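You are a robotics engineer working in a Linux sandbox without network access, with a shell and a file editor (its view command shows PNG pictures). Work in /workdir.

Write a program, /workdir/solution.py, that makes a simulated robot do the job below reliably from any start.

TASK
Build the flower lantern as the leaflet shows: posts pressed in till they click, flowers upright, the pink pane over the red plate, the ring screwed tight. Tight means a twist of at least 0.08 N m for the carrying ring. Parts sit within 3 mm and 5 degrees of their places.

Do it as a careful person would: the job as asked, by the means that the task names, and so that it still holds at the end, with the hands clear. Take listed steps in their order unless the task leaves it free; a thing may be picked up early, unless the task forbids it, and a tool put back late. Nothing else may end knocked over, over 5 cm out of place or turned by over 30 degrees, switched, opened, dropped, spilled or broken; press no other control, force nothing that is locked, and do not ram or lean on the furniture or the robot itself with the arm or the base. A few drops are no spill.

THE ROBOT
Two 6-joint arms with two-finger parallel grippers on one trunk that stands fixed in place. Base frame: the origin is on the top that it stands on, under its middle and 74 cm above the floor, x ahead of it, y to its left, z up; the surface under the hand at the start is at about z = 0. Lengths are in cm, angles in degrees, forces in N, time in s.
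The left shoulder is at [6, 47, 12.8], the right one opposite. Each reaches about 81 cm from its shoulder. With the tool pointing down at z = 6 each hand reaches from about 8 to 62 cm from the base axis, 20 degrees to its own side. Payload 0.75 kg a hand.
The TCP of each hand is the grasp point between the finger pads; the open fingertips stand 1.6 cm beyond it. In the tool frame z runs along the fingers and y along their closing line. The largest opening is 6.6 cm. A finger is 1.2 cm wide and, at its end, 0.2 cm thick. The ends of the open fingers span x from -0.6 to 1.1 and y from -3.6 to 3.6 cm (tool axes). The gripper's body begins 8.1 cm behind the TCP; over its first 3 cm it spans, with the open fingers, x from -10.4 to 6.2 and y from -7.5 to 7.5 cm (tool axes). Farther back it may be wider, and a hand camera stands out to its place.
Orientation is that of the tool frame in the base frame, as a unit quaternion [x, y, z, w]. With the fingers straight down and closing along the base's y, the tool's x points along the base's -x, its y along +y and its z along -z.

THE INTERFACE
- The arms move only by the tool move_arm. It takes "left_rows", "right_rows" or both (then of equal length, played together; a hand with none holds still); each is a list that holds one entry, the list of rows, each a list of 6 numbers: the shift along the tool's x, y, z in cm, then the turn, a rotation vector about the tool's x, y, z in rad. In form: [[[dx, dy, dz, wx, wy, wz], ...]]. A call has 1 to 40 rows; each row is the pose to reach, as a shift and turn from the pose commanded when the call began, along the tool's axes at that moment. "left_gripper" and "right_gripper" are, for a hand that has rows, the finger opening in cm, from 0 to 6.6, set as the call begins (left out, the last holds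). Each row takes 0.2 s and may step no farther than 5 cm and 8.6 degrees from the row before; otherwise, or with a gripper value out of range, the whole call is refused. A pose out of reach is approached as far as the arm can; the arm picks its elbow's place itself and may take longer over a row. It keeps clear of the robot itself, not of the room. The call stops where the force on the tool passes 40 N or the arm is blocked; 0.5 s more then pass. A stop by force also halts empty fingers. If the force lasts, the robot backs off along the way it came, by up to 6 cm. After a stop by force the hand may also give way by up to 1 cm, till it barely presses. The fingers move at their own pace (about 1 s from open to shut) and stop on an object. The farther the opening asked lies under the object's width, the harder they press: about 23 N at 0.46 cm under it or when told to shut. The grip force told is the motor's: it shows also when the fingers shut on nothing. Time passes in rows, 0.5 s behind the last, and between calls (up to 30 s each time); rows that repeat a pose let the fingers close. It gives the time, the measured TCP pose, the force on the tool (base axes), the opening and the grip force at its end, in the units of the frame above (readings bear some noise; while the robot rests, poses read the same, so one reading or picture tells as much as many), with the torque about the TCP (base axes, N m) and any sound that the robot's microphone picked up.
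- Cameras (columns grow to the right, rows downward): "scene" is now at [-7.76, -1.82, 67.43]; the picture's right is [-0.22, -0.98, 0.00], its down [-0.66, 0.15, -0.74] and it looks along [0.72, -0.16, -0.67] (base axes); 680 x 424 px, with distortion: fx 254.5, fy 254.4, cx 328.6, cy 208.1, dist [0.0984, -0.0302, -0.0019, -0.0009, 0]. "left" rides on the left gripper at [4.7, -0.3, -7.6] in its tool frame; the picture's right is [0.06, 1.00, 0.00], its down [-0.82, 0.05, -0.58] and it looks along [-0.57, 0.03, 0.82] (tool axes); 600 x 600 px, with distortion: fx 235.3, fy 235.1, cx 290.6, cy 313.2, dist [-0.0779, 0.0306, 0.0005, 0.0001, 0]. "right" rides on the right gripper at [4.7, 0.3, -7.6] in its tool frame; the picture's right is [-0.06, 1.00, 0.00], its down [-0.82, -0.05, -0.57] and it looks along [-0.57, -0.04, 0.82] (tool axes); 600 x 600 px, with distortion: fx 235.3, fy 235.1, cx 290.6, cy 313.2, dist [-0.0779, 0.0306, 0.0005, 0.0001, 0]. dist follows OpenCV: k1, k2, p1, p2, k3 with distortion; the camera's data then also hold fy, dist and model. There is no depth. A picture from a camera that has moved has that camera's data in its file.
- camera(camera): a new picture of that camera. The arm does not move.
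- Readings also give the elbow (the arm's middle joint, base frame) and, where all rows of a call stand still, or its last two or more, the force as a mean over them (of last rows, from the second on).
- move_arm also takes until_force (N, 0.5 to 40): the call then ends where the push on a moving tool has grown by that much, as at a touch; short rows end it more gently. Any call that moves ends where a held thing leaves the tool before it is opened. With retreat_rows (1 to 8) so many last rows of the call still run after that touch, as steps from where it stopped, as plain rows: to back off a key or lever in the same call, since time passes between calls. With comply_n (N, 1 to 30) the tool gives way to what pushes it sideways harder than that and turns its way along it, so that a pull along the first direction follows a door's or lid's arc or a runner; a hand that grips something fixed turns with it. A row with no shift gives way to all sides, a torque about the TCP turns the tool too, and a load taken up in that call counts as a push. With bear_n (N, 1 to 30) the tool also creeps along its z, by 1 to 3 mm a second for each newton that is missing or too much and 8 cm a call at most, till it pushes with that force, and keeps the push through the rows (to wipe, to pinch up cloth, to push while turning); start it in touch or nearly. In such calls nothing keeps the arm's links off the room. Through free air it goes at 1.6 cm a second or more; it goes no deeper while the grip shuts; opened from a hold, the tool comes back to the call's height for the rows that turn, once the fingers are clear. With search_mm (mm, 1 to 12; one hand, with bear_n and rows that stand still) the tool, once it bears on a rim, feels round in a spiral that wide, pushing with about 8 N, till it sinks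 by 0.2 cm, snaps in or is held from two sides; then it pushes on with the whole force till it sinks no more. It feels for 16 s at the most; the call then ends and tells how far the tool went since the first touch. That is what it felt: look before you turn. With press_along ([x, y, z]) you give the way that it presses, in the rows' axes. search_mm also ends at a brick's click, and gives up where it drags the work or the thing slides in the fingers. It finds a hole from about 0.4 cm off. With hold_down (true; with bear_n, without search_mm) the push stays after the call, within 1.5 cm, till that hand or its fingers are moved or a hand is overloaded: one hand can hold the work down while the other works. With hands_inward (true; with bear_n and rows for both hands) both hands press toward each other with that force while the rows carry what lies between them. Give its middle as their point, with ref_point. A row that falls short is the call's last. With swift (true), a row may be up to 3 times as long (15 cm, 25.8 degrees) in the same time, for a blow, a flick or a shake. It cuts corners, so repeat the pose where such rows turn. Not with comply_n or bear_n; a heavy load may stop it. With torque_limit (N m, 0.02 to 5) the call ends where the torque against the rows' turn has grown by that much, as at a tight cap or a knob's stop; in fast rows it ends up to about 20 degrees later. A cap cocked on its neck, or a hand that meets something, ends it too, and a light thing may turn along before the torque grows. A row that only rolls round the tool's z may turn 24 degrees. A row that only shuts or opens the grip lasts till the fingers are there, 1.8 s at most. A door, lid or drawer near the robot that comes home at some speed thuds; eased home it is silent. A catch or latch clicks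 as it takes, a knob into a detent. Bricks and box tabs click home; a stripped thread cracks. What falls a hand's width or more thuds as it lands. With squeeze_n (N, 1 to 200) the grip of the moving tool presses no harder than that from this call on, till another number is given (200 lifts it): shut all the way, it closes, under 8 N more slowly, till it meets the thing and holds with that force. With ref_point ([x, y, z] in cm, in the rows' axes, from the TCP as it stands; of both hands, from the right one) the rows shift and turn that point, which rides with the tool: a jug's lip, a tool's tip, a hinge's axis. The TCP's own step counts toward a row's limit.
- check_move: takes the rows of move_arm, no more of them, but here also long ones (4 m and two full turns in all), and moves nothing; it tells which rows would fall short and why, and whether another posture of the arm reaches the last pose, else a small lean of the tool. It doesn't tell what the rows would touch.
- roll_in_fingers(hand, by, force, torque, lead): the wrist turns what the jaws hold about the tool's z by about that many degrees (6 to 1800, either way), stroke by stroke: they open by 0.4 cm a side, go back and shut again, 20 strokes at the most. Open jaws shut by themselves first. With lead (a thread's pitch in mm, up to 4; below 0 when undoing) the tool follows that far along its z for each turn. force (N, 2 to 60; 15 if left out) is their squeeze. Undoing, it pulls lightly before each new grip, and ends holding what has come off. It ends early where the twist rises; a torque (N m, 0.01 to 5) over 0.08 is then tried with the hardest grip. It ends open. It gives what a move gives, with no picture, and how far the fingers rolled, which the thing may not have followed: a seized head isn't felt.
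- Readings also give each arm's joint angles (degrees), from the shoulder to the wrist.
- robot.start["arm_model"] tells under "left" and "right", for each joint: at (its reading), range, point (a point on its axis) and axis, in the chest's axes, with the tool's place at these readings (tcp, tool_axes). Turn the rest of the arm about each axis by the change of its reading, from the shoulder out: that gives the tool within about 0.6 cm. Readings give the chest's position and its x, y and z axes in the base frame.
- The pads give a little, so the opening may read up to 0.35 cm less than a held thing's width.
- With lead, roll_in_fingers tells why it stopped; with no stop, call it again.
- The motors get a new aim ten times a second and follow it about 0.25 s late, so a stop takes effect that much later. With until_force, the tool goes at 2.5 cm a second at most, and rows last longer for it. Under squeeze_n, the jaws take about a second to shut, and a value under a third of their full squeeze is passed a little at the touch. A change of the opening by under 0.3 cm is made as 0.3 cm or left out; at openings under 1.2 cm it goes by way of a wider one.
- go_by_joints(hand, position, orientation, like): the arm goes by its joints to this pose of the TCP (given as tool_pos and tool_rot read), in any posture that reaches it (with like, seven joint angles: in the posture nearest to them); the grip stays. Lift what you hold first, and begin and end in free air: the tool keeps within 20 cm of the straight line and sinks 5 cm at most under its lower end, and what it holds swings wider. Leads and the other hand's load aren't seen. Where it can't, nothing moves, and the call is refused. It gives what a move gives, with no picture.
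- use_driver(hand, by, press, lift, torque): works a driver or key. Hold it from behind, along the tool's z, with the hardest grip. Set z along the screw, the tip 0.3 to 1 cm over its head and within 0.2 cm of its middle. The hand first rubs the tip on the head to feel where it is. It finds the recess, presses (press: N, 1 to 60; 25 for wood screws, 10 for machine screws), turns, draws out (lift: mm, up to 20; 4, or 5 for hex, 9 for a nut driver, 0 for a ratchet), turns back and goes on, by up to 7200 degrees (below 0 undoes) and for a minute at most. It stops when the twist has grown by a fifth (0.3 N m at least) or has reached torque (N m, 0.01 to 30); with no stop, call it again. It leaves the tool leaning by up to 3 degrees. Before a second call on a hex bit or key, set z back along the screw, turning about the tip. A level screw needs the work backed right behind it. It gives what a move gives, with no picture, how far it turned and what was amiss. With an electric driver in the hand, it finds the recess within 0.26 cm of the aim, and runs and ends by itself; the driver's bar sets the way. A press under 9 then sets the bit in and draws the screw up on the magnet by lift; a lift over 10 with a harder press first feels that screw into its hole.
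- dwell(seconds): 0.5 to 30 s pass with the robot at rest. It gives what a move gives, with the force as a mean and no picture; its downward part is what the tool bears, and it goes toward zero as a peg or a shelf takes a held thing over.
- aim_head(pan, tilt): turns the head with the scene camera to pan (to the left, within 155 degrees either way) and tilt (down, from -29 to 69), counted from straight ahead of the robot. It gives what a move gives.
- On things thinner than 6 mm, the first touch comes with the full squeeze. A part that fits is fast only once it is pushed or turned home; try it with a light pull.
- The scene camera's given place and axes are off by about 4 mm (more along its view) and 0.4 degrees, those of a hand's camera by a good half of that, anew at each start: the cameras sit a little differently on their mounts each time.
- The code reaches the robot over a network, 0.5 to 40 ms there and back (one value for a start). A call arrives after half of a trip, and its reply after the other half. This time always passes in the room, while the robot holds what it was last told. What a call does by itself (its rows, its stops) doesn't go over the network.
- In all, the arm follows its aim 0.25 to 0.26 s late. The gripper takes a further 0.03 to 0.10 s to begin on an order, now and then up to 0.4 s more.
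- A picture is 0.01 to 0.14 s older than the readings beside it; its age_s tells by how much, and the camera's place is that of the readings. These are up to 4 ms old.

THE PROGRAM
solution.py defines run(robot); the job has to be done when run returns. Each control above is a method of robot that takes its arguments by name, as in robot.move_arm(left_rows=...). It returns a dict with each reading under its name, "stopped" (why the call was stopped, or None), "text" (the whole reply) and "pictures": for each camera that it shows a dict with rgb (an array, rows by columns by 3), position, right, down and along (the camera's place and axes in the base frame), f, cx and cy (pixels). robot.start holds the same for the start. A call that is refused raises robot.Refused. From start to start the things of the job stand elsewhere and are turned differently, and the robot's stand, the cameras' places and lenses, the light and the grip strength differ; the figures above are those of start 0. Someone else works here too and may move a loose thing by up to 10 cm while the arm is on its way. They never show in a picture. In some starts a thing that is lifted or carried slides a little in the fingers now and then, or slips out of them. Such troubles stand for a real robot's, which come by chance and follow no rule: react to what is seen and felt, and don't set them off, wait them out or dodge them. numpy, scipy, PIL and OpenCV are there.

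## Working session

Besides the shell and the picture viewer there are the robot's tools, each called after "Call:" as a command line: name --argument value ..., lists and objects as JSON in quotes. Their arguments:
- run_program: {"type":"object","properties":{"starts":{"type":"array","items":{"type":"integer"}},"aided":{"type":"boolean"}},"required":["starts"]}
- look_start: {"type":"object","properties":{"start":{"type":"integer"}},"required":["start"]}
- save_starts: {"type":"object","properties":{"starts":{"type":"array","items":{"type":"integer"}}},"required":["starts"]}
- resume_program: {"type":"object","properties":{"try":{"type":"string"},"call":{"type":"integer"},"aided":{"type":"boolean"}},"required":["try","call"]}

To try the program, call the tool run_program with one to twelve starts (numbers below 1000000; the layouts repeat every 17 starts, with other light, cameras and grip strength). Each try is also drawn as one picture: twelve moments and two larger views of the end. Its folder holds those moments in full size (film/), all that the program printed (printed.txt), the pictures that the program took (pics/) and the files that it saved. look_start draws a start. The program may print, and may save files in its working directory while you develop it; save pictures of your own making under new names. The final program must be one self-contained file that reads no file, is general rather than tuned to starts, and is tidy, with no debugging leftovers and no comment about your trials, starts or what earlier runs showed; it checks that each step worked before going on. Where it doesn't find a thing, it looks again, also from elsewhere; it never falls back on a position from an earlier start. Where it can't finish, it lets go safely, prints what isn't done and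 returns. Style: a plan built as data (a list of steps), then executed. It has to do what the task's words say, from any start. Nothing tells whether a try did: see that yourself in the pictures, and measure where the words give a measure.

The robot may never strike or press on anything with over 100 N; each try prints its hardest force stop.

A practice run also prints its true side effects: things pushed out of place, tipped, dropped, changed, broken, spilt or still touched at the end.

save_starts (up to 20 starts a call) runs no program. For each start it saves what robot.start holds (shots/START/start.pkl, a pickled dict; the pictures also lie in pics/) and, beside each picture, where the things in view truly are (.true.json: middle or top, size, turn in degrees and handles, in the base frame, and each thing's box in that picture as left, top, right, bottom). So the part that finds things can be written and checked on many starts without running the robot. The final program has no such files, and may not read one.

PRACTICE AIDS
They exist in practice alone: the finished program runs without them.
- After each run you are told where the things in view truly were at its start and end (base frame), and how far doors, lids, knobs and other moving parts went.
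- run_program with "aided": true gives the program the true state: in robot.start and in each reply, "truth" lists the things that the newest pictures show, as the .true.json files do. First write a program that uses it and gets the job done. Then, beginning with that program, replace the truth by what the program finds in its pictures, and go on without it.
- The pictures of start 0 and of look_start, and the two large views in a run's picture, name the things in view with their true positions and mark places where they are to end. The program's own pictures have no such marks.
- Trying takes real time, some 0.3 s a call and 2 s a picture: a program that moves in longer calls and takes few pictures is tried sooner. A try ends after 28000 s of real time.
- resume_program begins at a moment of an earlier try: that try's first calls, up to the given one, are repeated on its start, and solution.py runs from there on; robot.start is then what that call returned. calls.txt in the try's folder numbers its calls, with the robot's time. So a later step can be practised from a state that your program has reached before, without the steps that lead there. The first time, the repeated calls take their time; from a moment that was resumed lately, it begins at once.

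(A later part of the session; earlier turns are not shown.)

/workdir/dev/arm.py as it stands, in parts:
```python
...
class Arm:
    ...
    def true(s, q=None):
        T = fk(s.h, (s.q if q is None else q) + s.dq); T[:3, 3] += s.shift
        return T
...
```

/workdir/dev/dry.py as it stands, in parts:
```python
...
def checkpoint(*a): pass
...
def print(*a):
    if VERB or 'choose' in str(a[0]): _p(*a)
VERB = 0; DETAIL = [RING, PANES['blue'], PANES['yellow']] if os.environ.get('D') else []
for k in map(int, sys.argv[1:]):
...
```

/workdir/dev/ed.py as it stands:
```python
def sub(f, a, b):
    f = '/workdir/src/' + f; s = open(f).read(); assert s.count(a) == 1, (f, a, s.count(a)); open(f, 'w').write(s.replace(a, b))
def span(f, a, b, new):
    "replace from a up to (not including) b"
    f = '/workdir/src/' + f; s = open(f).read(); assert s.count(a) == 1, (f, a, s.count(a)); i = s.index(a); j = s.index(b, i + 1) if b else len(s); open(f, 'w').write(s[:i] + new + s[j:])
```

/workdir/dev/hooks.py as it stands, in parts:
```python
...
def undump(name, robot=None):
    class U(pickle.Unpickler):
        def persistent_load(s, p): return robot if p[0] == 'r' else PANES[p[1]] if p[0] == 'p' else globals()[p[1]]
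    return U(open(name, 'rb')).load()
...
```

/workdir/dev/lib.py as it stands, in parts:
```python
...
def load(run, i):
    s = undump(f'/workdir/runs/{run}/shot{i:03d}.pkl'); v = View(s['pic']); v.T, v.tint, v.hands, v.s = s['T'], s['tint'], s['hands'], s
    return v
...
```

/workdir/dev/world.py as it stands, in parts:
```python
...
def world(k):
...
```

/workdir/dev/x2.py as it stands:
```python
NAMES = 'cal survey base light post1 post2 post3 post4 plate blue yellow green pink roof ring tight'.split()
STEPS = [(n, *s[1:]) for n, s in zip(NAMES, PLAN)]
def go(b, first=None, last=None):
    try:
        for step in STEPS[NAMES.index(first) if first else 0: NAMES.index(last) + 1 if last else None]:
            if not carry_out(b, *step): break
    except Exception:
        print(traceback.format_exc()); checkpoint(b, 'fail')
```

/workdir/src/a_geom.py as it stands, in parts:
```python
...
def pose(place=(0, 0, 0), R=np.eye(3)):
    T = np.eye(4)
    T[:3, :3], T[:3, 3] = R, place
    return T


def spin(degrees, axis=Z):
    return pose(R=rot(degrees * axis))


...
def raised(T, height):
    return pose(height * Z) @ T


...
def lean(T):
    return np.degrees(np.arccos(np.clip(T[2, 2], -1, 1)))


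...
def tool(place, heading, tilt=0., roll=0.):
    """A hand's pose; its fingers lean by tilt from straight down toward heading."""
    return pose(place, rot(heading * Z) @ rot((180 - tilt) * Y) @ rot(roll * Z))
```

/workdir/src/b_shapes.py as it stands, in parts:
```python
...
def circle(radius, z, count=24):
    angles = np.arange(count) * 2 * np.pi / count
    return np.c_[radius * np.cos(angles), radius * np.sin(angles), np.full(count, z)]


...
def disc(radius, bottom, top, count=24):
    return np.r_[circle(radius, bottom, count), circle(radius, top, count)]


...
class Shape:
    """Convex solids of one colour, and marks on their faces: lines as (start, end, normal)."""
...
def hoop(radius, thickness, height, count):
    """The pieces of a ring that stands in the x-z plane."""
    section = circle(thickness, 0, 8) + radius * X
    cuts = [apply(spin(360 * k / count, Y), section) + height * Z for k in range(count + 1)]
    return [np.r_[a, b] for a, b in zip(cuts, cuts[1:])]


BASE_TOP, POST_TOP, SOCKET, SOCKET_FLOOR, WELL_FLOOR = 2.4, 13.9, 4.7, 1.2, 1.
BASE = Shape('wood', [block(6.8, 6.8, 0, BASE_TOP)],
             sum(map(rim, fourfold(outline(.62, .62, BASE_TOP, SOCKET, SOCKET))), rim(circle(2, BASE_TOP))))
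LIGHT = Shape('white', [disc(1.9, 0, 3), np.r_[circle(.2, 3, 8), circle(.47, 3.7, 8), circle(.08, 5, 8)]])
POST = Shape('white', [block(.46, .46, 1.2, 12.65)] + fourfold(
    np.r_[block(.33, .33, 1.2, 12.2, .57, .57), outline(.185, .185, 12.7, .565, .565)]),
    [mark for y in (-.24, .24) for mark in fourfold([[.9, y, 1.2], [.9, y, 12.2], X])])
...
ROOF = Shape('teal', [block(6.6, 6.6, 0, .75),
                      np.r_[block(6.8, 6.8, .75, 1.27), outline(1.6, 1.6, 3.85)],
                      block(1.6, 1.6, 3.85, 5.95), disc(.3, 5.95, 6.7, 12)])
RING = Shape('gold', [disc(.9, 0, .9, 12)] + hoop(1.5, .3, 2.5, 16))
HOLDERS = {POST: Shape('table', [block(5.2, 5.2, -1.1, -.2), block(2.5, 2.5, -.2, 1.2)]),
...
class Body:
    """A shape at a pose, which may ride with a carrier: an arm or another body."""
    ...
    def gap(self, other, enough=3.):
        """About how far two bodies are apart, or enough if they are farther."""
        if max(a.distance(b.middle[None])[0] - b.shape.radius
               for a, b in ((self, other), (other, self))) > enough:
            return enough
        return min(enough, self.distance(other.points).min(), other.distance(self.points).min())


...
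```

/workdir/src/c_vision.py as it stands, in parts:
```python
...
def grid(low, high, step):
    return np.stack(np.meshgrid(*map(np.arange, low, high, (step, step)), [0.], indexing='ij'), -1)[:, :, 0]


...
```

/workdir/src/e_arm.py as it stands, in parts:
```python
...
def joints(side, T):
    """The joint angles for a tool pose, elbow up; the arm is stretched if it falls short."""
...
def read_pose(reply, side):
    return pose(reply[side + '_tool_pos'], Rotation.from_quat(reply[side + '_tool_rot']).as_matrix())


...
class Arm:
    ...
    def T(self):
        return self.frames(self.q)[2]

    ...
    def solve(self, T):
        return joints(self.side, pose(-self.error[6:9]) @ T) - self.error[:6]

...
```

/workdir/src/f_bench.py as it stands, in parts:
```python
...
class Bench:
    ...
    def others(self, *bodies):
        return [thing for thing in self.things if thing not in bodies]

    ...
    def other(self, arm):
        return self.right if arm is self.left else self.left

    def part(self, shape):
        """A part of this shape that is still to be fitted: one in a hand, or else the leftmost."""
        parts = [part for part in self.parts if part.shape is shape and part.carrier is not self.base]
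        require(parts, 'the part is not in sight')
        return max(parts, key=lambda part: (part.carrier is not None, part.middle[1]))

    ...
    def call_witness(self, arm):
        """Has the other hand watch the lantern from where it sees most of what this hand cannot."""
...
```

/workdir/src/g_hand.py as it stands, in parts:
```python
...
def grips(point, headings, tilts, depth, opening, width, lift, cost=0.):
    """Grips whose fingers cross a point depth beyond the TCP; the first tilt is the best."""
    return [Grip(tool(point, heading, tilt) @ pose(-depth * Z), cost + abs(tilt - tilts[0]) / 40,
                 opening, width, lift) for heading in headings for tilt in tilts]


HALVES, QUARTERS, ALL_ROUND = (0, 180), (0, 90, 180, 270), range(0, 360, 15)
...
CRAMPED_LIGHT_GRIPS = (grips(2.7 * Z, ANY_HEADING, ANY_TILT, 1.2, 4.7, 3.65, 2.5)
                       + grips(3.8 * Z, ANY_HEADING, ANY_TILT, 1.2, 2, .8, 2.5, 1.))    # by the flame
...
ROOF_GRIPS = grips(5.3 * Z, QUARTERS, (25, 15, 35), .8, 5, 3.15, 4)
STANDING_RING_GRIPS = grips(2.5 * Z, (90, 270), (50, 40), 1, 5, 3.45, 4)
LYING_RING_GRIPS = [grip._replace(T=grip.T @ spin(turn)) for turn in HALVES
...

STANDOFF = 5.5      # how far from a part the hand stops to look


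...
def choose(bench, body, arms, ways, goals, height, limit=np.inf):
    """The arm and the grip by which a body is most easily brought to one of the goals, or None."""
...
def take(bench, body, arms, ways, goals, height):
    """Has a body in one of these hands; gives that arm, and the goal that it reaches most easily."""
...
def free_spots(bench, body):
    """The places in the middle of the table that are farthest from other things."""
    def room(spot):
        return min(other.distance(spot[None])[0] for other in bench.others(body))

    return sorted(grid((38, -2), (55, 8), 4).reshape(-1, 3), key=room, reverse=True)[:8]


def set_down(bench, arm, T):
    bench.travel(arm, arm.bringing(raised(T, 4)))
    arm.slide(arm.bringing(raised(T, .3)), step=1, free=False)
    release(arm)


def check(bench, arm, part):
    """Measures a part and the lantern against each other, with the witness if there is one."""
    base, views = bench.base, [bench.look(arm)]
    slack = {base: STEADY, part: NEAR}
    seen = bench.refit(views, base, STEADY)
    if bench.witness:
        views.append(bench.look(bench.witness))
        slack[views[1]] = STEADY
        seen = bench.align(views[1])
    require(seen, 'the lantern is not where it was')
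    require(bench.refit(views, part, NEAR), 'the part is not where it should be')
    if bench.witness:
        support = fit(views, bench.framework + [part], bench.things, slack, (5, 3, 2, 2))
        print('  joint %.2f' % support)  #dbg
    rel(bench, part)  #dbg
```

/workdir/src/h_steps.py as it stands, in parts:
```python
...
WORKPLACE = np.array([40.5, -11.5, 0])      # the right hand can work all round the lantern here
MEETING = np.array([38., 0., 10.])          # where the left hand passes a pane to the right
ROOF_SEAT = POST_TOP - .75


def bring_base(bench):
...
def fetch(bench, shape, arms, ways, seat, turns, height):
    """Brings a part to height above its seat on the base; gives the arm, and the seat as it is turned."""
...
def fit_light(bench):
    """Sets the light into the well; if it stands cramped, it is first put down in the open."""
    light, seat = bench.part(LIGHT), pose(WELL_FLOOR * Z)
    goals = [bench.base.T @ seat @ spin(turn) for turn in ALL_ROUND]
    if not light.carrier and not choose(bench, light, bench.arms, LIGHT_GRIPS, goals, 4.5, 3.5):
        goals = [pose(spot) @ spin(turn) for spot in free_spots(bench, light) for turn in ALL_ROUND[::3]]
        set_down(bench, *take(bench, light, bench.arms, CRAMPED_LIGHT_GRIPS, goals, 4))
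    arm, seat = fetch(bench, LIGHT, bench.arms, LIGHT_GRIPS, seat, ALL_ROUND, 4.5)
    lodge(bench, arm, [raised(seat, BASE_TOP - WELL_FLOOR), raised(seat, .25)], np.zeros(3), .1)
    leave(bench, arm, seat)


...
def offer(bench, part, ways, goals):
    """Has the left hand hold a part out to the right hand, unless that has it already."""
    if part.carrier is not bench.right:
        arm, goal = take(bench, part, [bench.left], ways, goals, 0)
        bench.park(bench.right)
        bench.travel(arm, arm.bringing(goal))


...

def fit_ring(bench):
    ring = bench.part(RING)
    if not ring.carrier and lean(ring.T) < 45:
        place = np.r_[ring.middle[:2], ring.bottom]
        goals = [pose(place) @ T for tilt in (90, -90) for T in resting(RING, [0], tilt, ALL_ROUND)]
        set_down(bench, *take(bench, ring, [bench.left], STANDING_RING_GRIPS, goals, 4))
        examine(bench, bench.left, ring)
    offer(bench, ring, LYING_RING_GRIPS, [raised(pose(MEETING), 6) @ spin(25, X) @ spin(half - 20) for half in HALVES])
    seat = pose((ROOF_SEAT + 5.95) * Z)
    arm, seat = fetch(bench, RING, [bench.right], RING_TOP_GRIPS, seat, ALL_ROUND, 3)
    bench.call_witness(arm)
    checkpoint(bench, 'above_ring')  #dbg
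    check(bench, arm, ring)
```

View /workdir/v/a.png

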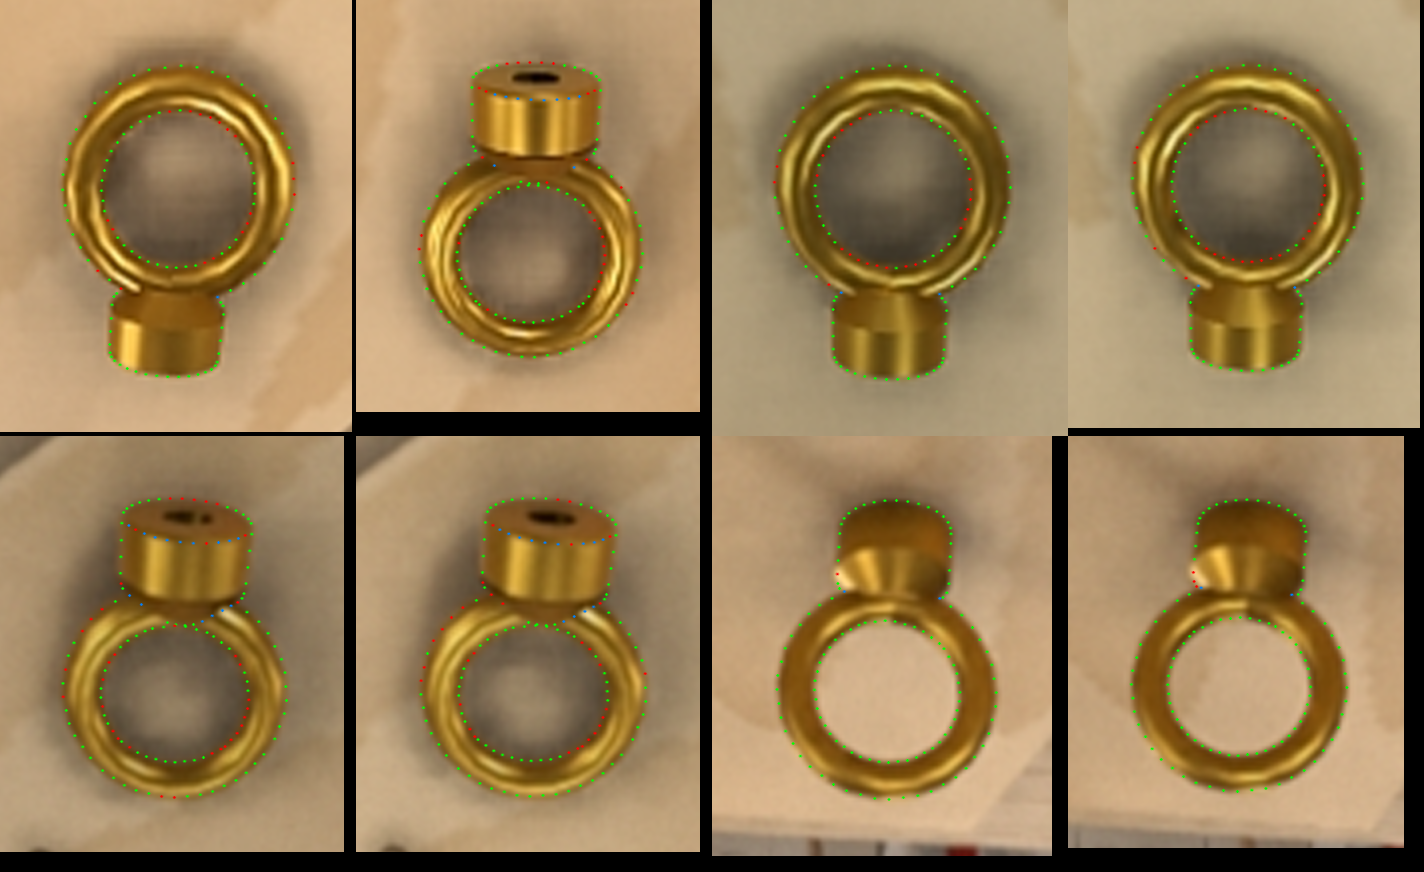

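```bash
cd /workdir && mkdir -p bak/24 && cp -r src dev bak/24/ && cat > /tmp/e.py <<'E'
exec(open('/workdir/dev/ed.py').read())
sub('b_shapes.py', "RING = Shape('gold', [disc(.9, 0, .9, 12)] + hoop(1.5, .3, 2.5, 16))", "RING = Shape('gold', [np.r_[disc(.88, 0, .88, 12), circle(.35, 1.28, 12)]] + hoop(1.42, .29, 2.55, 16))")
span('g_hand.py', "STANDING_RING_GRIPS =", "\nSTANDOFF =", '''NUT_GRIPS = [grip._replace(T=grip.T @ spin(turn)) for turn in HALVES
             for grip in grips(.25 * Z, (90, 270), (95, 101, 90), 1, 4, 1.65, 5)]
HOOP_GRIPS = grips(3.1 * Z, HALVES, [0], 0, 2.4, .35, 4)
''')
span('h_steps.py', "def fit_ring(bench):", None, '''def fit_ring(bench):
    ring, seat = bench.part(RING), pose(STUD_TOP * Z)
    goals = [bench.base.T @ seat @ spin(turn) for turn in ALL_ROUND]
    if ring.carrier or lean(ring.T) > 45:
        offer(bench, ring, NUT_GRIPS, [raised(pose(MEETING), 6) @ spin(25, X) @ spin(half - 20) for half in HALVES])
    elif not choose(bench, ring, [bench.right], HOOP_GRIPS, goals, 3):
        move_to_middle(bench, ring, HOOP_GRIPS)
    arm, seat = fetch(bench, RING, [bench.right], HOOP_GRIPS, seat, ALL_ROUND, 3)
    bench.call_witness(arm)
    checkpoint(bench, 'above_ring')  #dbg
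    check(bench, arm, ring)
''')
sub('h_steps.py', "ROOF_SEAT = POST_TOP - .75\n", "ROOF_SEAT = POST_TOP - .75\nBOSS_TOP, STUD_TOP = ROOF_SEAT + 5.95, ROOF_SEAT + 6.7\n")
sub('h_steps.py', """        goals = [pose(spot) @ spin(turn) for spot in free_spots(bench, light) for turn in ALL_ROUND[::3]]
        set_down(bench, *take(bench, light, bench.arms, CRAMPED_LIGHT_GRIPS, goals, 4))
""", """        move_to_middle(bench, light, CRAMPED_LIGHT_GRIPS)
""")
sub('g_hand.py', "def check(bench, arm, part):", '''def move_to_middle(bench, body, ways):
    """Stands a body on the table where both hands can reach it."""
    goals = [pose(spot) @ spin(turn) for spot in free_spots(bench, body) for turn in ALL_ROUND[::3]]
    set_down(bench, *take(bench, body, bench.arms, ways, goals, 4))


def check(bench, arm, part):''')
E
python /tmp/e.py; S="ring" python dev/dry.py 0 1 2 10 3 4 5 6 7 2>&1 | tail -60
```

```text
start 0
  choose left cost 0.84 tilt 0 heading 86
  choose left cost 0.34 tilt 0 heading 86
  TROUBLE there is no way to take hold of the part [<FrameSummary file /workdir/src/h_steps.py, line 191 in fit_ring>, <FrameSummary file /workdir/src/h_steps.py, line 32 in fetch>, <FrameSummary file /workdir/src/g_hand.py, line 135 in take>]
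ring calls 11 rows 66 cpu 1.1
start 1
  choose left cost 0.85 tilt 0 heading 95
  choose left cost 0.35 tilt 0 heading 95
  TROUBLE there is no way to take hold of the part [<FrameSummary file /workdir/src/h_steps.py, line 191 in fit_ring>, <FrameSummary file /workdir/src/h_steps.py, line 32 in fetch>, <FrameSummary file /workdir/src/g_hand.py, line 135 in take>]
ring calls 12 rows 87 cpu 1.2
start 2
  choose left cost 0.68 tilt 0 heading 88
  choose left cost 0.18 tilt 0 heading 88
  TROUBLE there is no way to take hold of the part [<FrameSummary file /workdir/src/h_steps.py, line 191 in fit_ring>, <FrameSummary file /workdir/src/h_steps.py, line 32 in fetch>, <FrameSummary file /workdir/src/g_hand.py, line 135 in take>]
ring calls 11 rows 75 cpu 0.9
start 10
  choose left cost 0.87 tilt 0 heading 97
  choose left cost 0.37 tilt 0 heading 97
  TROUBLE there is no way to take hold of the part [<FrameSummary file /workdir/src/h_steps.py, line 191 in fit_ring>, <FrameSummary file /workdir/src/h_steps.py, line 32 in fetch>, <FrameSummary file /workdir/src/g_hand.py, line 135 in take>]
ring calls 12 rows 89 cpu 1.3
start 3
  choose left cost 0.95 tilt 11 heading 16
  choose left cost 0.45 tilt 11 heading 15
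  TROUBLE there is no way to take hold of the part [<FrameSummary file /workdir/src/h_steps.py, line 191 in fit_ring>, <FrameSummary file /workdir/src/h_steps.py, line 32 in fetch>, <FrameSummary file /workdir/src/g_hand.py, line 135 in take>]
ring calls 9 rows 69 cpu 1.0
start 4
  choose left cost 1.60 tilt 6 heading -150
  choose left cost 1.10 tilt 6 heading -150
  TROUBLE there is no way to take hold of the part [<FrameSummary file /workdir/src/h_steps.py, line 191 in fit_ring>, <FrameSummary file /workdir/src/h_steps.py, line 32 in fetch>, <FrameSummary file /workdir/src/g_hand.py, line 135 in take>]
ring calls 8 rows 69 cpu 1.3
start 5
  choose left cost 1.09 tilt 6 heading 119
  choose left cost 0.63 tilt 6 heading 120
  TROUBLE there is no way to take hold of the part [<FrameSummary file /workdir/src/h_steps.py, line 191 in fit_ring>, <FrameSummary file /workdir/src/h_steps.py, line 32 in fetch>, <FrameSummary file /workdir/src/g_hand.py, line 135 in take>]
ring calls 9 rows 82 cpu 1.6
start 6
  choose left cost 2.02 tilt 0 heading -76
  choose left cost 1.64 tilt 0 heading -75
  TROUBLE there is no way to take hold of the part [<FrameSummary file /workdir/src/h_steps.py, line 191 in fit_ring>, <FrameSummary file /workdir/src/h_steps.py, line 32 in fetch>, <FrameSummary file /workdir/src/g_hand.py, line 135 in take>]
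ring calls 8 rows 46 cpu 1.0
start 7
  TROUBLE there is no way to take hold of the part [<FrameSummary file /workdir/src/h_steps.py, line 188 in fit_ring>, <FrameSummary file /workdir/src/h_steps.py, line 148 in offer>, <FrameSummary file /workdir/src/g_hand.py, line 135 in take>]
ring calls 0 rows 0 cpu 0.1
```

```bash
cd /workdir && cat > /tmp/a.py <<'E'
exec(open('/workdir/dev/world.py').read())
for k in range(17):
    b=world(k); base=b.base
    def room(T): return min(Body(BASE, T).gap(other,6) - (2 if other.shape is LIGHT else 0) for other in b.others(base))
    places = [pose(WORKPLACE + shift) for shift in sorted(grid((-2, -2), (2.1, 2.1), 1).reshape(-1, 3), key=norm)]
    place = max(places, key=lambda T: min(room(T), .8))
    print(k, base.T[:2,3], place[:2,3], 'room %.1f'%room(place), [ '%.1f'%room(pose(WORKPLACE+[dx,dy,0])) for dx,dy in ((0,-2),(-1,-2),(0,-4),(-1,-4))], [(p.shape.colour,p.T[:2,3].round()) for p in b.parts if p.shape in (ROOF,LIGHT)], np.mean([p.T[:2,3] for p in b.parts if p.shape is POST],0))
for dx,dy in ((0,0),(1,1),(2,2),(0,-2),(-1,-2),(0,-4)):
    print(dx,dy,[ b.right.solve(tool(WORKPLACE+[dx,dy,STUD_TOP+3.1+h],0))[2].round() for h in (0,1,2,3)])
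E
python /tmp/a.py; for s in 4 7 11 0 3 9; do grep "rel teal" runs/023_start$s/log.txt | tail -1; done; cat runs/023_start4/printed.txt | tail -20
```

```text
0 [42.7 -1.8] [ 40.5 -11.5] room 2.4 ['0.4', '0.4', '-0.9', '-0.9'] [('teal', array([ 49., -38.])), ('white', array([63., 26.]))] [ 38.15 -34.65]
1 [43.1 -5.1] [ 40.5 -11.5] room 1.1 ['-0.9', '-0.9', '-0.9', '-0.9'] [('white', array([35., 32.])), ('teal', array([ 51., -38.]))] [ 37.2 -33. ]
2 [40.7 -3.2] [ 40.5 -10.5] room 1.6 ['-0.9', '-0.9', '-0.9', '-0.9'] [('white', array([51., 36.])), ('teal', array([ 48., -31.]))] [ 37.05 -32.6 ]
3 [46.5 -8.8] [ 40.5 -11.5] room 2.2 ['0.3', '0.3', '-0.9', '-0.9'] [('white', array([51.,  6.])), ('teal', array([ 51., -37.]))] [ 39.7 -34.4]
4 [40.5 -6.8] [ 40.5 -11.5] room 0.9 ['-0.9', '-0.9', '-0.9', '-0.9'] [('white', array([58., 18.])), ('teal', array([ 50., -35.]))] [ 38.38 -33.65]
5 [40.3 -5.8] [ 40.5 -11.5] room 2.1 ['0.1', '0.1', '-0.9', '-0.9'] [('white', array([32., 35.])), ('teal', array([ 52., -36.]))] [ 37.5 -34. ]
6 [46.5 -7.1] [ 40.5 -10.5] room 1.6 ['-0.9', '-0.9', '-0.9', '-0.9'] [('white', array([61., -2.])), ('teal', array([ 49., -37.]))] [ 38.48 -33.2 ]
7 [49.9 -3.7] [ 40.5 -10.5] room 1.3 ['-0.9', '-0.9', '-0.9', '-0.9'] [('white', array([47., 45.])), ('teal', array([ 52., -30.]))] [ 37.8 -32.5]
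8 [42.8 -7.3] [ 40.5 -11.5] room 2.3 ['0.3', '0.3', '-0.9', '-0.9'] [('white', array([44.,  6.])), ('teal', array([ 51., -32.]))] [ 38.72 -34.4 ]
9 [49.6 -4.9] [ 40.5 -11.5] room 1.5 ['-0.5', '-0.5', '-0.9', '-0.9'] [('white', array([32.,  1.])), ('teal', array([ 50., -39.]))] [ 37.1 -33.6]
10 [49.6 -2.1] [ 40.5 -11.5] room 2.0 ['0.4', '0.3', '-0.9', '-0.9'] [('white', array([33., 25.])), ('teal', array([ 52., -29.]))] [ 37.17 -34.38]
11 [44.  -6.7] [ 40.5 -10.5] room 1.6 ['-0.9', '-0.9', '-0.9', '-0.9'] [('white', array([60., 16.])), ('teal', array([ 52., -30.]))] [ 39.  -32.9]
12 [48.9 -9.8] [ 40.5 -11.5] room 1.4 ['-0.4', '-0.5', '-0.9', '-0.9'] [('white', array([34., 40.])), ('teal', array([ 52., -38.]))] [ 37.55 -33.9 ]
13 [50.2 -1. ] [ 40.5 -10.5] room 1.4 ['-0.9', '-0.9', '-0.9', '-0.9'] [('white', array([37.,  5.])), ('teal', array([ 51., -29.]))] [ 40.2 -32.5]
14 [40.1 -4.5] [ 40.5 -11.5] room 1.5 ['-0.2', '-0.2', '-0.9', '-0.9'] [('white', array([45., 42.])), ('teal', array([ 50., -34.]))] [ 37.92 -34.27]
15 [49.1 -7.7] [ 40.5 -10.5] room 1.4 ['-0.9', '-0.9', '-0.9', '-0.9'] [('white', array([36., 32.])), ('teal', array([ 51., -29.]))] [ 37.  -32.4]
16 [43.2 -3.8] [ 40.5 -10.5] room 1.7 ['-0.9', '-0.9', '-0.9', '-0.9'] [('white', array([62., -7.])), ('teal', array([ 52., -34.]))] [ 38.27 -33.  ]
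0 0 [np.float64(45.0), np.float64(42.0), np.float64(37.0), np.float64(32.0)]
1 1 [np.float64(36.0), np.float64(31.0), np.float64(24.0), np.float64(11.0)]
2 2 [np.float64(21.0), np.float64(11.0), np.float64(11.0), np.float64(11.0)]
0 -2 [np.float64(52.0), np.float64(49.0), np.float64(46.0), np.float64(42.0)]
-1 -2 [np.float64(55.0), np.float64(53.0), np.float64(50.0), np.float64(46.0)]
0 -4 [np.float64(58.0), np.float64(55.0), np.float64(53.0), np.float64(49.0)]
  rel teal [-0.12  0.21 15.42] lean 0.4 err [-0.12  0.11  0.02] tilt 0 foot [13.2, 19.9] base [40.2, -10.5, 1.2] -180.0
  rel teal [-0.09 -0.18 15.37] lean 0.3 err [-0.09  0.02 -0.03] tilt 0 foot [13.2, 19.9] base [40.1, -10.7, 1.2] -91.0
  rel teal [ 0.02  0.07 15.39] lean 0.7 err [ 0.02  0.27 -0.01] tilt 0 foot [13.2, 19.9] base [40.2, -10.7, 1.2] 180.0
  rel teal [ 0.27  0.02 15.3 ] lean 0.8 err [ 0.17  0.12 -0.1 ] tilt 0 foot [13.2, 19.9] base [40.8, -11.0, 1.2] -179.0
```

```bash
cd /workdir && python - <<'E'
import pickle, numpy as np
s=pickle.load(open('shots/0/start.pkl','rb'))
m=s['arm_model']['right']
print(m)
print(s['right_joint angles'])
E
cat > /tmp/a.py <<'E'
exec(open('/workdir/dev/lib.py').read())
s=pickle.load(open('shots/0/start.pkl','rb'))
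print(joints('right',read_pose(s,'right')))
for k in (4,7,11,0):
    b=undump(f'/workdir/runs/023_start{k}/state_roof.pkl')[0]
    print(k,b.base.T[:3,3],b.right.error[:9],[ b.right.solve(tool(b.base.T[:3,3]+[0,0,STUD_TOP+3.1+h],0))[1:3].round() for h in (0,1,2,3)])
E
python /tmp/a.py; grep -h "post rack\|roof board\|leaflet" -m3 shots/0/pics/000_scene.true.json | head -3; python - <<'E'
import json
for k in (0,7):
  for t in json.load(open(f'/workdir/shots/{k}/pics/000_scene.true.json'))['things']: print(t['name'],t['centre'],t['size'],t['yaw'])
E
```

```text
{'at': [30.01, -1.14, 0.0, 88.57, -0.05, 93.34, 29.87], 'range': [[-175.0, 175.0], [-104.0, 70.0], [0.0, 0.0], [2.0, 178.0], [-175.0, 175.0], [-105.0, 126.0], [-175.0, 175.0]], 'point': [[6.0, -47.0, -4.8], [6.0, -47.0, 0.0], [6.0, -47.0, 0.0], [10.64, -44.32, 30.12], [27.94, -34.33, 31.01], [36.59, -29.33, 31.46], [36.47, -29.41, 20.98]], 'axis': [[0.0, 0.0, 1.0], [-0.5001, 0.866, 0.0], [0.0, 0.0, 0.0], [-0.5001, 0.866, 0.0], [0.8651, 0.4996, 0.0447], [-0.5001, 0.866, -0.0008], [-0.0113, -0.0075, -0.9999]], 'slides': [False, False, False, False, False, False, False], 'tcp': [36.38, -29.48, 11.48], 'tool_axes': [[-0.9999, -0.0016, 0.0105], [-0.0016, 1.0, -0.0075], [-0.0105, -0.0075, -0.9999]]}
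[30.0, -1.1, 0.0, 88.6, 0.0, 93.3, 29.9]
[30.02 -1.28 88.68 -0.11 93.33 29.9 ]
4 [ 40.44 -10.28   0.16] [-0.04  0.19 -0.56  0.13 -1.28  0.23 -0.21  0.21 -0.1 ] [array([34., 40.]), array([35., 35.]), array([37., 30.]), array([41., 21.])]
7 [ 40.64 -10.62   0.11] [ 0.63 -0.39 -0.08 -5.63  2.15  2.25  0.47  1.26 -0.66] [array([30., 45.]), array([31., 42.]), array([32., 37.]), array([34., 32.])]
11 [ 40.44 -10.59   0.14] [-0.95  0.56  0.14  4.69 -1.75  3.91  0.1  -0.36  0.83] [array([32., 43.]), array([33., 39.]), array([35., 35.]), array([37., 29.])]
0 [ 40.39 -11.23   0.17] [ 0.52  0.83  0.26 -1.27 -0.58 -0.06 -0.25 -0.27  0.86] [array([31., 45.]), array([32., 41.]), array([33., 37.]), array([35., 32.])]
{"time_s": 0.0, "things": [{"name": "lantern base", "centre": [42.7, -1.8, 1.2], "size": [13.6, 13.8, 2.4], "yaw": 169.0, "tilt": 0, "foot_top_z": [0.0, 2.4], "box": [270, 240, 317, 280]}, {"name": "blue flower pane", "centre": [41.5, 21.2, 6.5], "size": [8.4, 0.4, 11.2], "yaw": 86.0, "tilt": 2, "foot_top_z": [0.9, 12.1], "box": [187, 251, 232, 275]}, {"name": "yellow flower pane", "centre": [54.3, 20.4, 6.5], "size": [8.4, 0.4, 11.2], "yaw": 86.0, "tilt": 2, "foot_top_z": [0.9, 12.1], "box": [199, 220, 219, 235]}, {"name": "green flower pane", "centre": [35.1, 21.6, 6.5], "size": [8.4, 0.4, 11.2], "yaw": 86.0, "tilt": 2, "foot_top_z": [0.9, 12.1], "box": [180, 271, 229, 299]}, {"name": "pink flower pane", "centre": [47.9, 20.8, 6.5], "size": [8.4, 0.4, 11.2], "yaw": 86.0, "tilt": 2, "foot_top_z": [0.9, 12.1], "box": [193, 234, 234, 258]}, {"name": "lantern roof", "centre": [49.1, -38.2, 4.3], "size": [13.6, 13.6, 6.7], "yaw": 85.0, "tilt": 0, "foot_top_z": [0.9, 7.6], "box": [370, 210, 420, 243]}, {"name": "grooved corner post", "centre": [37.5, -43.0, 7.5], "size": [1.8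, 1.8, 12.7], "yaw": 86.0, "tilt": 0, "foot_top_z": [1.1, 13.8], "box": [419, 221, 437, 250]}, {"name": "grooved corner post", "centre": [37.9, -37.4, 7.5], "size": [1.8, 1.8, 12.7], "yaw": 86.0, "tilt": 0, "foot_top_z": [1.1, 13.8], "box": [402, 222, 419, 252]}, {"name": "grooved corner post", "centre": [38.4, -31.9, 7.5], "size": [1.8, 1.8, 12.7], "yaw": 86.0, "tilt": 0, "foot_top_z": [1.1, 13.8], "box": [386, 224, 399, 254]}, {"name": "grooved corner post", "centre": [38.8, -26.3, 7.5], "size": [1.8, 1.8, 12.7], "yaw": 86.0, "tilt": 0, "foot_top_z": [1.1, 13.8], "box": [369, 226, 381, 256]}, {"name": "carrying ring", "centre": [39.6, 33.3, 3.1], "size": [3.6, 1.8, 4.3], "yaw": 86.0, "tilt": 0, "foot_top_z": [0.9, 5.2], "box": [158, 282, 173, 295]}, {"name": "post rack board", "centre": [47.1, -35.3, 1.2], "size": [24.0, 28.0, 2.3], "yaw": 86.0, "tilt": 0, "foot_top_z": [0.0, 2.3], "box": [347, 204, 439, 272]}, {"name": "flower lantern leaflet", "centre": [17.5, -8.7, 13.3], "size": [42.0, 19.3, 26.5], "yaw": 90.0, "tilt": 0, "foot_top_z": [0.0, 26.5], "box": [208, 283, 462, 412]}, {"name": "pane rack board", "centre": [45.2, 26.0, 1.4], "size": [24.0, 28.0, 2.7], "yaw": 86.0, "tilt": 0, "foot_top_z": [0.0, 2.7], "box": [137, 232, 247, 325]}]}
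lantern base [42.7, -1.8, 1.2] [13.6, 13.8, 2.4] 169.0
blue flower pane [41.5, 21.2, 6.5] [8.4, 0.4, 11.2] 86.0
yellow flower pane [54.3, 20.4, 6.5] [8.4, 0.4, 11.2] 86.0
green flower pane [35.1, 21.6, 6.5] [8.4, 0.4, 11.2] 86.0
pink flower pane [47.9, 20.8, 6.5] [8.4, 0.4, 11.2] 86.0
lantern roof [49.1, -38.2, 4.3] [13.6, 13.6, 6.7] 85.0
grooved corner post [37.5, -43.0, 7.5] [1.8, 1.8, 12.7] 86.0
grooved corner post [37.9, -37.4, 7.5] [1.8, 1.8, 12.7] 86.0
grooved corner post [38.4, -31.9, 7.5] [1.8, 1.8, 12.7] 86.0
grooved corner post [38.8, -26.3, 7.5] [1.8, 1.8, 12.7] 86.0
carrying ring [39.6, 33.3, 3.1] [3.6, 1.8, 4.3] 86.0
post rack board [47.1, -35.3, 1.2] [24.0, 28.0, 2.3] 86.0
flower lantern leaflet [17.5, -8.7, 13.3] [42.0, 19.3, 26.5] 90.0
pane rack board [45.2, 26.0, 1.4] [24.0, 28.0, 2.7] 86.0
lantern base [49.9, -3.7, 1.2] [13.6, 13.8, 2.4] -155.0
flameless votive light [46.8, 45.3, 2.5] [3.8, 3.8, 5.0] 129.0
blue flower pane [43.1, 19.0, 6.5] [8.4, 0.4, 11.2] 90.0
yellow flower pane [55.9, 19.0, 6.5] [8.4, 0.4, 11.2] 90.0
green flower pane [36.7, 19.0, 6.5] [8.4, 0.4, 11.2] 90.0
pink flower pane [49.5, 19.0, 6.5] [8.4, 0.4, 11.2] 90.0
lantern roof [52.5, -29.8, 4.3] [13.6, 13.6, 6.7] -180.0
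grooved corner post [37.3, -40.9, 7.5] [1.8, 1.8, 12.7] 87.0
grooved corner post [37.6, -35.3, 7.5] [1.8, 1.8, 12.7] 87.0
grooved corner post [38.0, -29.7, 7.5] [1.8, 1.8, 12.7] 87.0
grooved corner post [38.3, -24.1, 7.5] [1.8, 1.8, 12.7] 87.0
carrying ring [51.0, 31.5, 1.5] [3.6, 1.8, 4.3] -114.0
flower lantern leaflet [18.3, -2.3, 13.3] [42.0, 19.3, 26.5] 85.0
post rack board [46.8, -33.0, 1.2] [24.0, 28.0, 2.3] 87.0
```

```bash
cd /workdir && sed -i 's/\[bench.right\], HOOP_GRIPS, seat, ALL_ROUND, 3)/[bench.right], HOOP_GRIPS, seat, ALL_ROUND, 1.5)/; s/HOOP_GRIPS, goals, 3)/HOOP_GRIPS, goals, 1.5)/' src/h_steps.py && sed -i 's/^VERB = 0;/WORKPLACE[0] = float(os.environ.get("WX", WORKPLACE[0]))\nVERB = 0;/' dev/dry.py && (WX=40.5 python dev/dry.py 0 7 > /tmp/d1.txt 2>&1 & WX=38.5 python dev/dry.py 0 7 > /tmp/d2.txt 2>&1; wait); paste <(cut -c1-70 /tmp/d1.txt | awk '{printf "%-72s\n",$0}') <(cut -c1-70 /tmp/d2.txt) | grep -v "calls" | head -120
```

```text
start 0                                                                 	start 0
  choose right cost 0.57 tilt 20 heading 79                             	  choose right cost 0.72 tilt 20 heading -11
  choose right cost 0.07 tilt 20 heading 79                             	  choose right cost 0.22 tilt 20 heading -11
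  choose left cost 1.22 tilt 45 heading -75                             	  choose left cost 1.32 tilt 45 heading -75
  choose left cost 1.22 tilt 45 heading -75                             	  choose left cost 1.32 tilt 45 heading -75
  choose left cost 0.72 tilt 45 heading -75                             	  choose left cost 0.82 tilt 45 heading -75
  choose right cost 0.81 tilt 25 heading 86                             	  choose right cost 0.62 tilt 15 heading 86
  choose right cost 0.31 tilt 25 heading 86                             	  choose right cost 0.12 tilt 15 heading 86
  choose right cost 0.54 tilt 15 heading 86                             	  choose right cost 0.54 tilt 15 heading 86
  choose right cost 0.04 tilt 15 heading 86                             	  choose right cost 0.04 tilt 15 heading 86
  choose right cost 0.60 tilt 15 heading 86                             	  choose right cost 0.61 tilt 15 heading 86
  choose right cost 0.10 tilt 15 heading 86                             	  choose right cost 0.11 tilt 15 heading 86
  choose right cost 0.60 tilt 15 heading 86                             	  choose right cost 0.60 tilt 15 heading 86
  choose right cost 0.10 tilt 15 heading 86                             	  choose right cost 0.10 tilt 15 heading 86
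  TROUBLE the red plate is not in sight [<FrameSummary file /workdir/s  	  TROUBLE the red plate is not in sight [<FrameSummary file /workdir/s
  choose left cost 0.70 tilt 65 heading -94                             	  choose left cost 0.70 tilt 65 heading -94
  choose left cost 0.20 tilt 65 heading -94                             	  choose left cost 0.20 tilt 65 heading -94
  choose right cost 2.23 tilt 25 heading 90                             	  choose right cost 2.07 tilt 25 heading 90
  choose right cost 1.73 tilt 25 heading 90                             	  choose right cost 1.57 tilt 25 heading 90
  witness [-0. 24. 29.] tilt 60 faceon 0.96 [-29.32  16.3   76.05 -59.  	  witness [-0. 24. 29.] tilt 60 faceon 0.96 [-30.62  13.33  80.35 -59.
  choose left cost 0.58 tilt 70 heading -94                             	  choose left cost 0.58 tilt 70 heading -94
  choose left cost 0.08 tilt 70 heading -94                             	  choose left cost 0.08 tilt 70 heading -94
  choose right cost 1.22 tilt 25 heading 90                             	  choose right cost 1.22 tilt 25 heading 90
  choose right cost 0.72 tilt 25 heading 90                             	  choose right cost 0.72 tilt 25 heading 90
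  witness [-20.78  12.    35.  ] tilt 45 faceon 0.76 [-85.03  20.25  5  	  witness [-20.78  12.    35.  ] tilt 45 faceon 0.76 [-87.46  19.36  5
  choose left cost 0.73 tilt 65 heading -94                             	  choose left cost 0.73 tilt 65 heading -94
  choose left cost 0.23 tilt 65 heading -94                             	  choose left cost 0.23 tilt 65 heading -94
  choose right cost 1.96 tilt 25 heading 90                             	  choose right cost 1.71 tilt 25 heading 90
  choose right cost 1.46 tilt 25 heading 90                             	  choose right cost 1.21 tilt 25 heading 90
  witness [-20.78  11.97  29.1 ] tilt 60 faceon 0.83 [-71.54  10.62  8  	  witness [-20.78  12.    29.  ] tilt 60 faceon 0.83 [-73.75   9.26  8
  choose left cost 0.57 tilt 70 heading -94                             	  choose left cost 0.57 tilt 70 heading -94
  choose left cost 0.07 tilt 70 heading -94                             	  choose left cost 0.07 tilt 70 heading -94
  choose right cost 1.44 tilt 25 heading 90                             	  choose right cost 1.44 tilt 25 heading 90
  choose right cost 0.94 tilt 25 heading 90                             	  choose right cost 0.94 tilt 25 heading 90
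  witness [ 0. 24. 29.] tilt 60 faceon 0.96 [-45.52  14.67  78.08 -45.  	  witness [ 0. 24. 29.] tilt 60 faceon 0.96 [-47.12  12.42  81.3  -46.
  choose right cost 0.59 tilt 25 heading -5                             	  choose right cost 0.59 tilt 25 heading -5
  choose right cost 0.09 tilt 25 heading -5                             	  choose right cost 0.09 tilt 25 heading -5
  witness [ 0. 24. 29.] tilt 60 faceon 0.94 [-41.73   8.01  87.36 -48.  	  witness [-0. 24. 29.] tilt 60 faceon 0.94 [-43.33   5.37  90.83 -48.
  choose left cost 0.54 tilt 0 heading 86                               	  choose left cost 0.54 tilt 0 heading 86
  choose left cost 0.04 tilt 0 heading 86                               	  choose left cost 0.04 tilt 0 heading 86
  TROUBLE there is no way to take hold of the part [<FrameSummary file  	  TROUBLE there is no way to take hold of the part [<FrameSummary file
start 7                                                                 	start 7
  choose right cost 0.78 tilt 20 heading 25                             	  choose right cost 0.78 tilt 20 heading 25
  choose right cost 0.28 tilt 20 heading 25                             	  choose right cost 0.28 tilt 20 heading 25
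  choose left cost 1.16 tilt 45 heading -51                             	  choose left cost 1.14 tilt 45 heading -51
  choose left cost 1.16 tilt 45 heading -51                             	  choose left cost 1.14 tilt 45 heading -51
  choose left cost 0.66 tilt 45 heading -51                             	  choose left cost 0.64 tilt 45 heading -51
  choose right cost 0.81 tilt 25 heading 87                             	  choose right cost 0.72 tilt 15 heading 87
  choose right cost 0.31 tilt 25 heading 87                             	  choose right cost 0.22 tilt 15 heading 87
  choose right cost 0.53 tilt 15 heading 87                             	  choose right cost 0.54 tilt 15 heading 87
  choose right cost 0.03 tilt 15 heading 87                             	  choose right cost 0.04 tilt 15 heading 87
  choose right cost 0.60 tilt 15 heading 87                             	  choose right cost 0.60 tilt 15 heading 87
  choose right cost 0.10 tilt 15 heading 87                             	  choose right cost 0.10 tilt 15 heading 87
  choose right cost 0.59 tilt 15 heading -3                             	  choose right cost 0.60 tilt 15 heading 87
  choose right cost 0.09 tilt 15 heading -3                             	  choose right cost 0.10 tilt 15 heading 87
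  TROUBLE the red plate is not in sight [<FrameSummary file /workdir/s  	  TROUBLE there is no place to look from [<FrameSummary file /workdir/
  choose left cost 0.56 tilt 70 heading -90                             	  choose left cost 0.56 tilt 70 heading -90
  choose left cost 0.06 tilt 70 heading -90                             	  choose left cost 0.06 tilt 70 heading -90
  choose right cost 2.43 tilt 25 heading 90                             	  choose right cost 2.24 tilt 25 heading 90
  choose right cost 1.93 tilt 25 heading 90                             	  choose right cost 1.74 tilt 25 heading 90
  witness [ 0. 24. 29.] tilt 60 faceon 0.96 [-28.14  15.08  78.04 -59.  	  witness [ 0. 24. 29.] tilt 60 faceon 0.96 [-29.42  12.11  82.28 -59.
  choose left cost 0.57 tilt 70 heading -90                             	  choose left cost 0.57 tilt 70 heading -90
  choose left cost 0.07 tilt 70 heading -90                             	  choose left cost 0.07 tilt 70 heading -90
  choose right cost 1.22 tilt 25 heading 90                             	  choose right cost 1.22 tilt 25 heading 90
  choose right cost 0.72 tilt 25 heading 90                             	  choose right cost 0.72 tilt 25 heading 90
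  witness [-20.78  12.    35.  ] tilt 45 faceon 0.76 [-84.9   17.46  5  	  witness [-20.78  12.    35.  ] tilt 45 faceon 0.76 [-87.38  16.61  5
  choose left cost 0.72 tilt 70 heading -90                             	  choose left cost 0.72 tilt 70 heading -90
  choose left cost 0.22 tilt 70 heading -90                             	  choose left cost 0.22 tilt 70 heading -90
  choose right cost 2.09 tilt 25 heading 90                             	  choose right cost 1.82 tilt 25 heading 90
  choose right cost 1.59 tilt 25 heading 90                             	  choose right cost 1.32 tilt 25 heading 90
  witness [-20.78  12.    29.  ] tilt 60 faceon 0.83 [-71.14   8.77  8  	  witness [-20.78  12.    29.  ] tilt 60 faceon 0.83 [-73.39   7.41  8
  choose left cost 0.56 tilt 70 heading -90                             	  choose left cost 0.56 tilt 70 heading -90
  choose left cost 0.06 tilt 70 heading -90                             	  choose left cost 0.06 tilt 70 heading -90
  choose right cost 1.44 tilt 25 heading 90                             	  choose right cost 1.45 tilt 25 heading 90
  choose right cost 0.94 tilt 25 heading 90                             	  choose right cost 0.95 tilt 25 heading 90
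  witness [-0. 24. 29.] tilt 60 faceon 0.96 [-44.63  13.68  79.56 -46.  	  witness [-0. 24. 29.] tilt 60 faceon 0.96 [-46.23  11.07  83.24 -47.
  choose right cost 0.58 tilt 25 heading -0                             	  choose right cost 0.58 tilt 25 heading -0
  choose right cost 0.08 tilt 25 heading -0                             	  choose right cost 0.08 tilt 25 heading -0
  witness [-0. 24. 29.] tilt 60 faceon 0.94 [-33.36  21.39  68.55 -58.  	  witness [ 0. 24. 29.] tilt 60 faceon 0.94 [-42.3    4.17  92.43 -49.
  choose left cost 0.71 tilt 6 heading -24                              	  choose left cost 0.71 tilt 6 heading -24
  choose left cost 0.22 tilt 6 heading -25                              	  choose left cost 0.22 tilt 6 heading -25
  choose right cost 3.53 tilt 25 heading 162                            	  choose right cost 3.23 tilt 25 heading -18
  choose right cost 3.03 tilt 25 heading 162                            	  choose right cost 2.73 tilt 25 heading -18
  witness [-0. 24. 29.] tilt 60 faceon 0.97 [-33.13  21.93  67.71 -58.  	  witness [-0. 24. 29.] tilt 60 faceon 0.97 [-42.03   4.62  91.86 -49.
```

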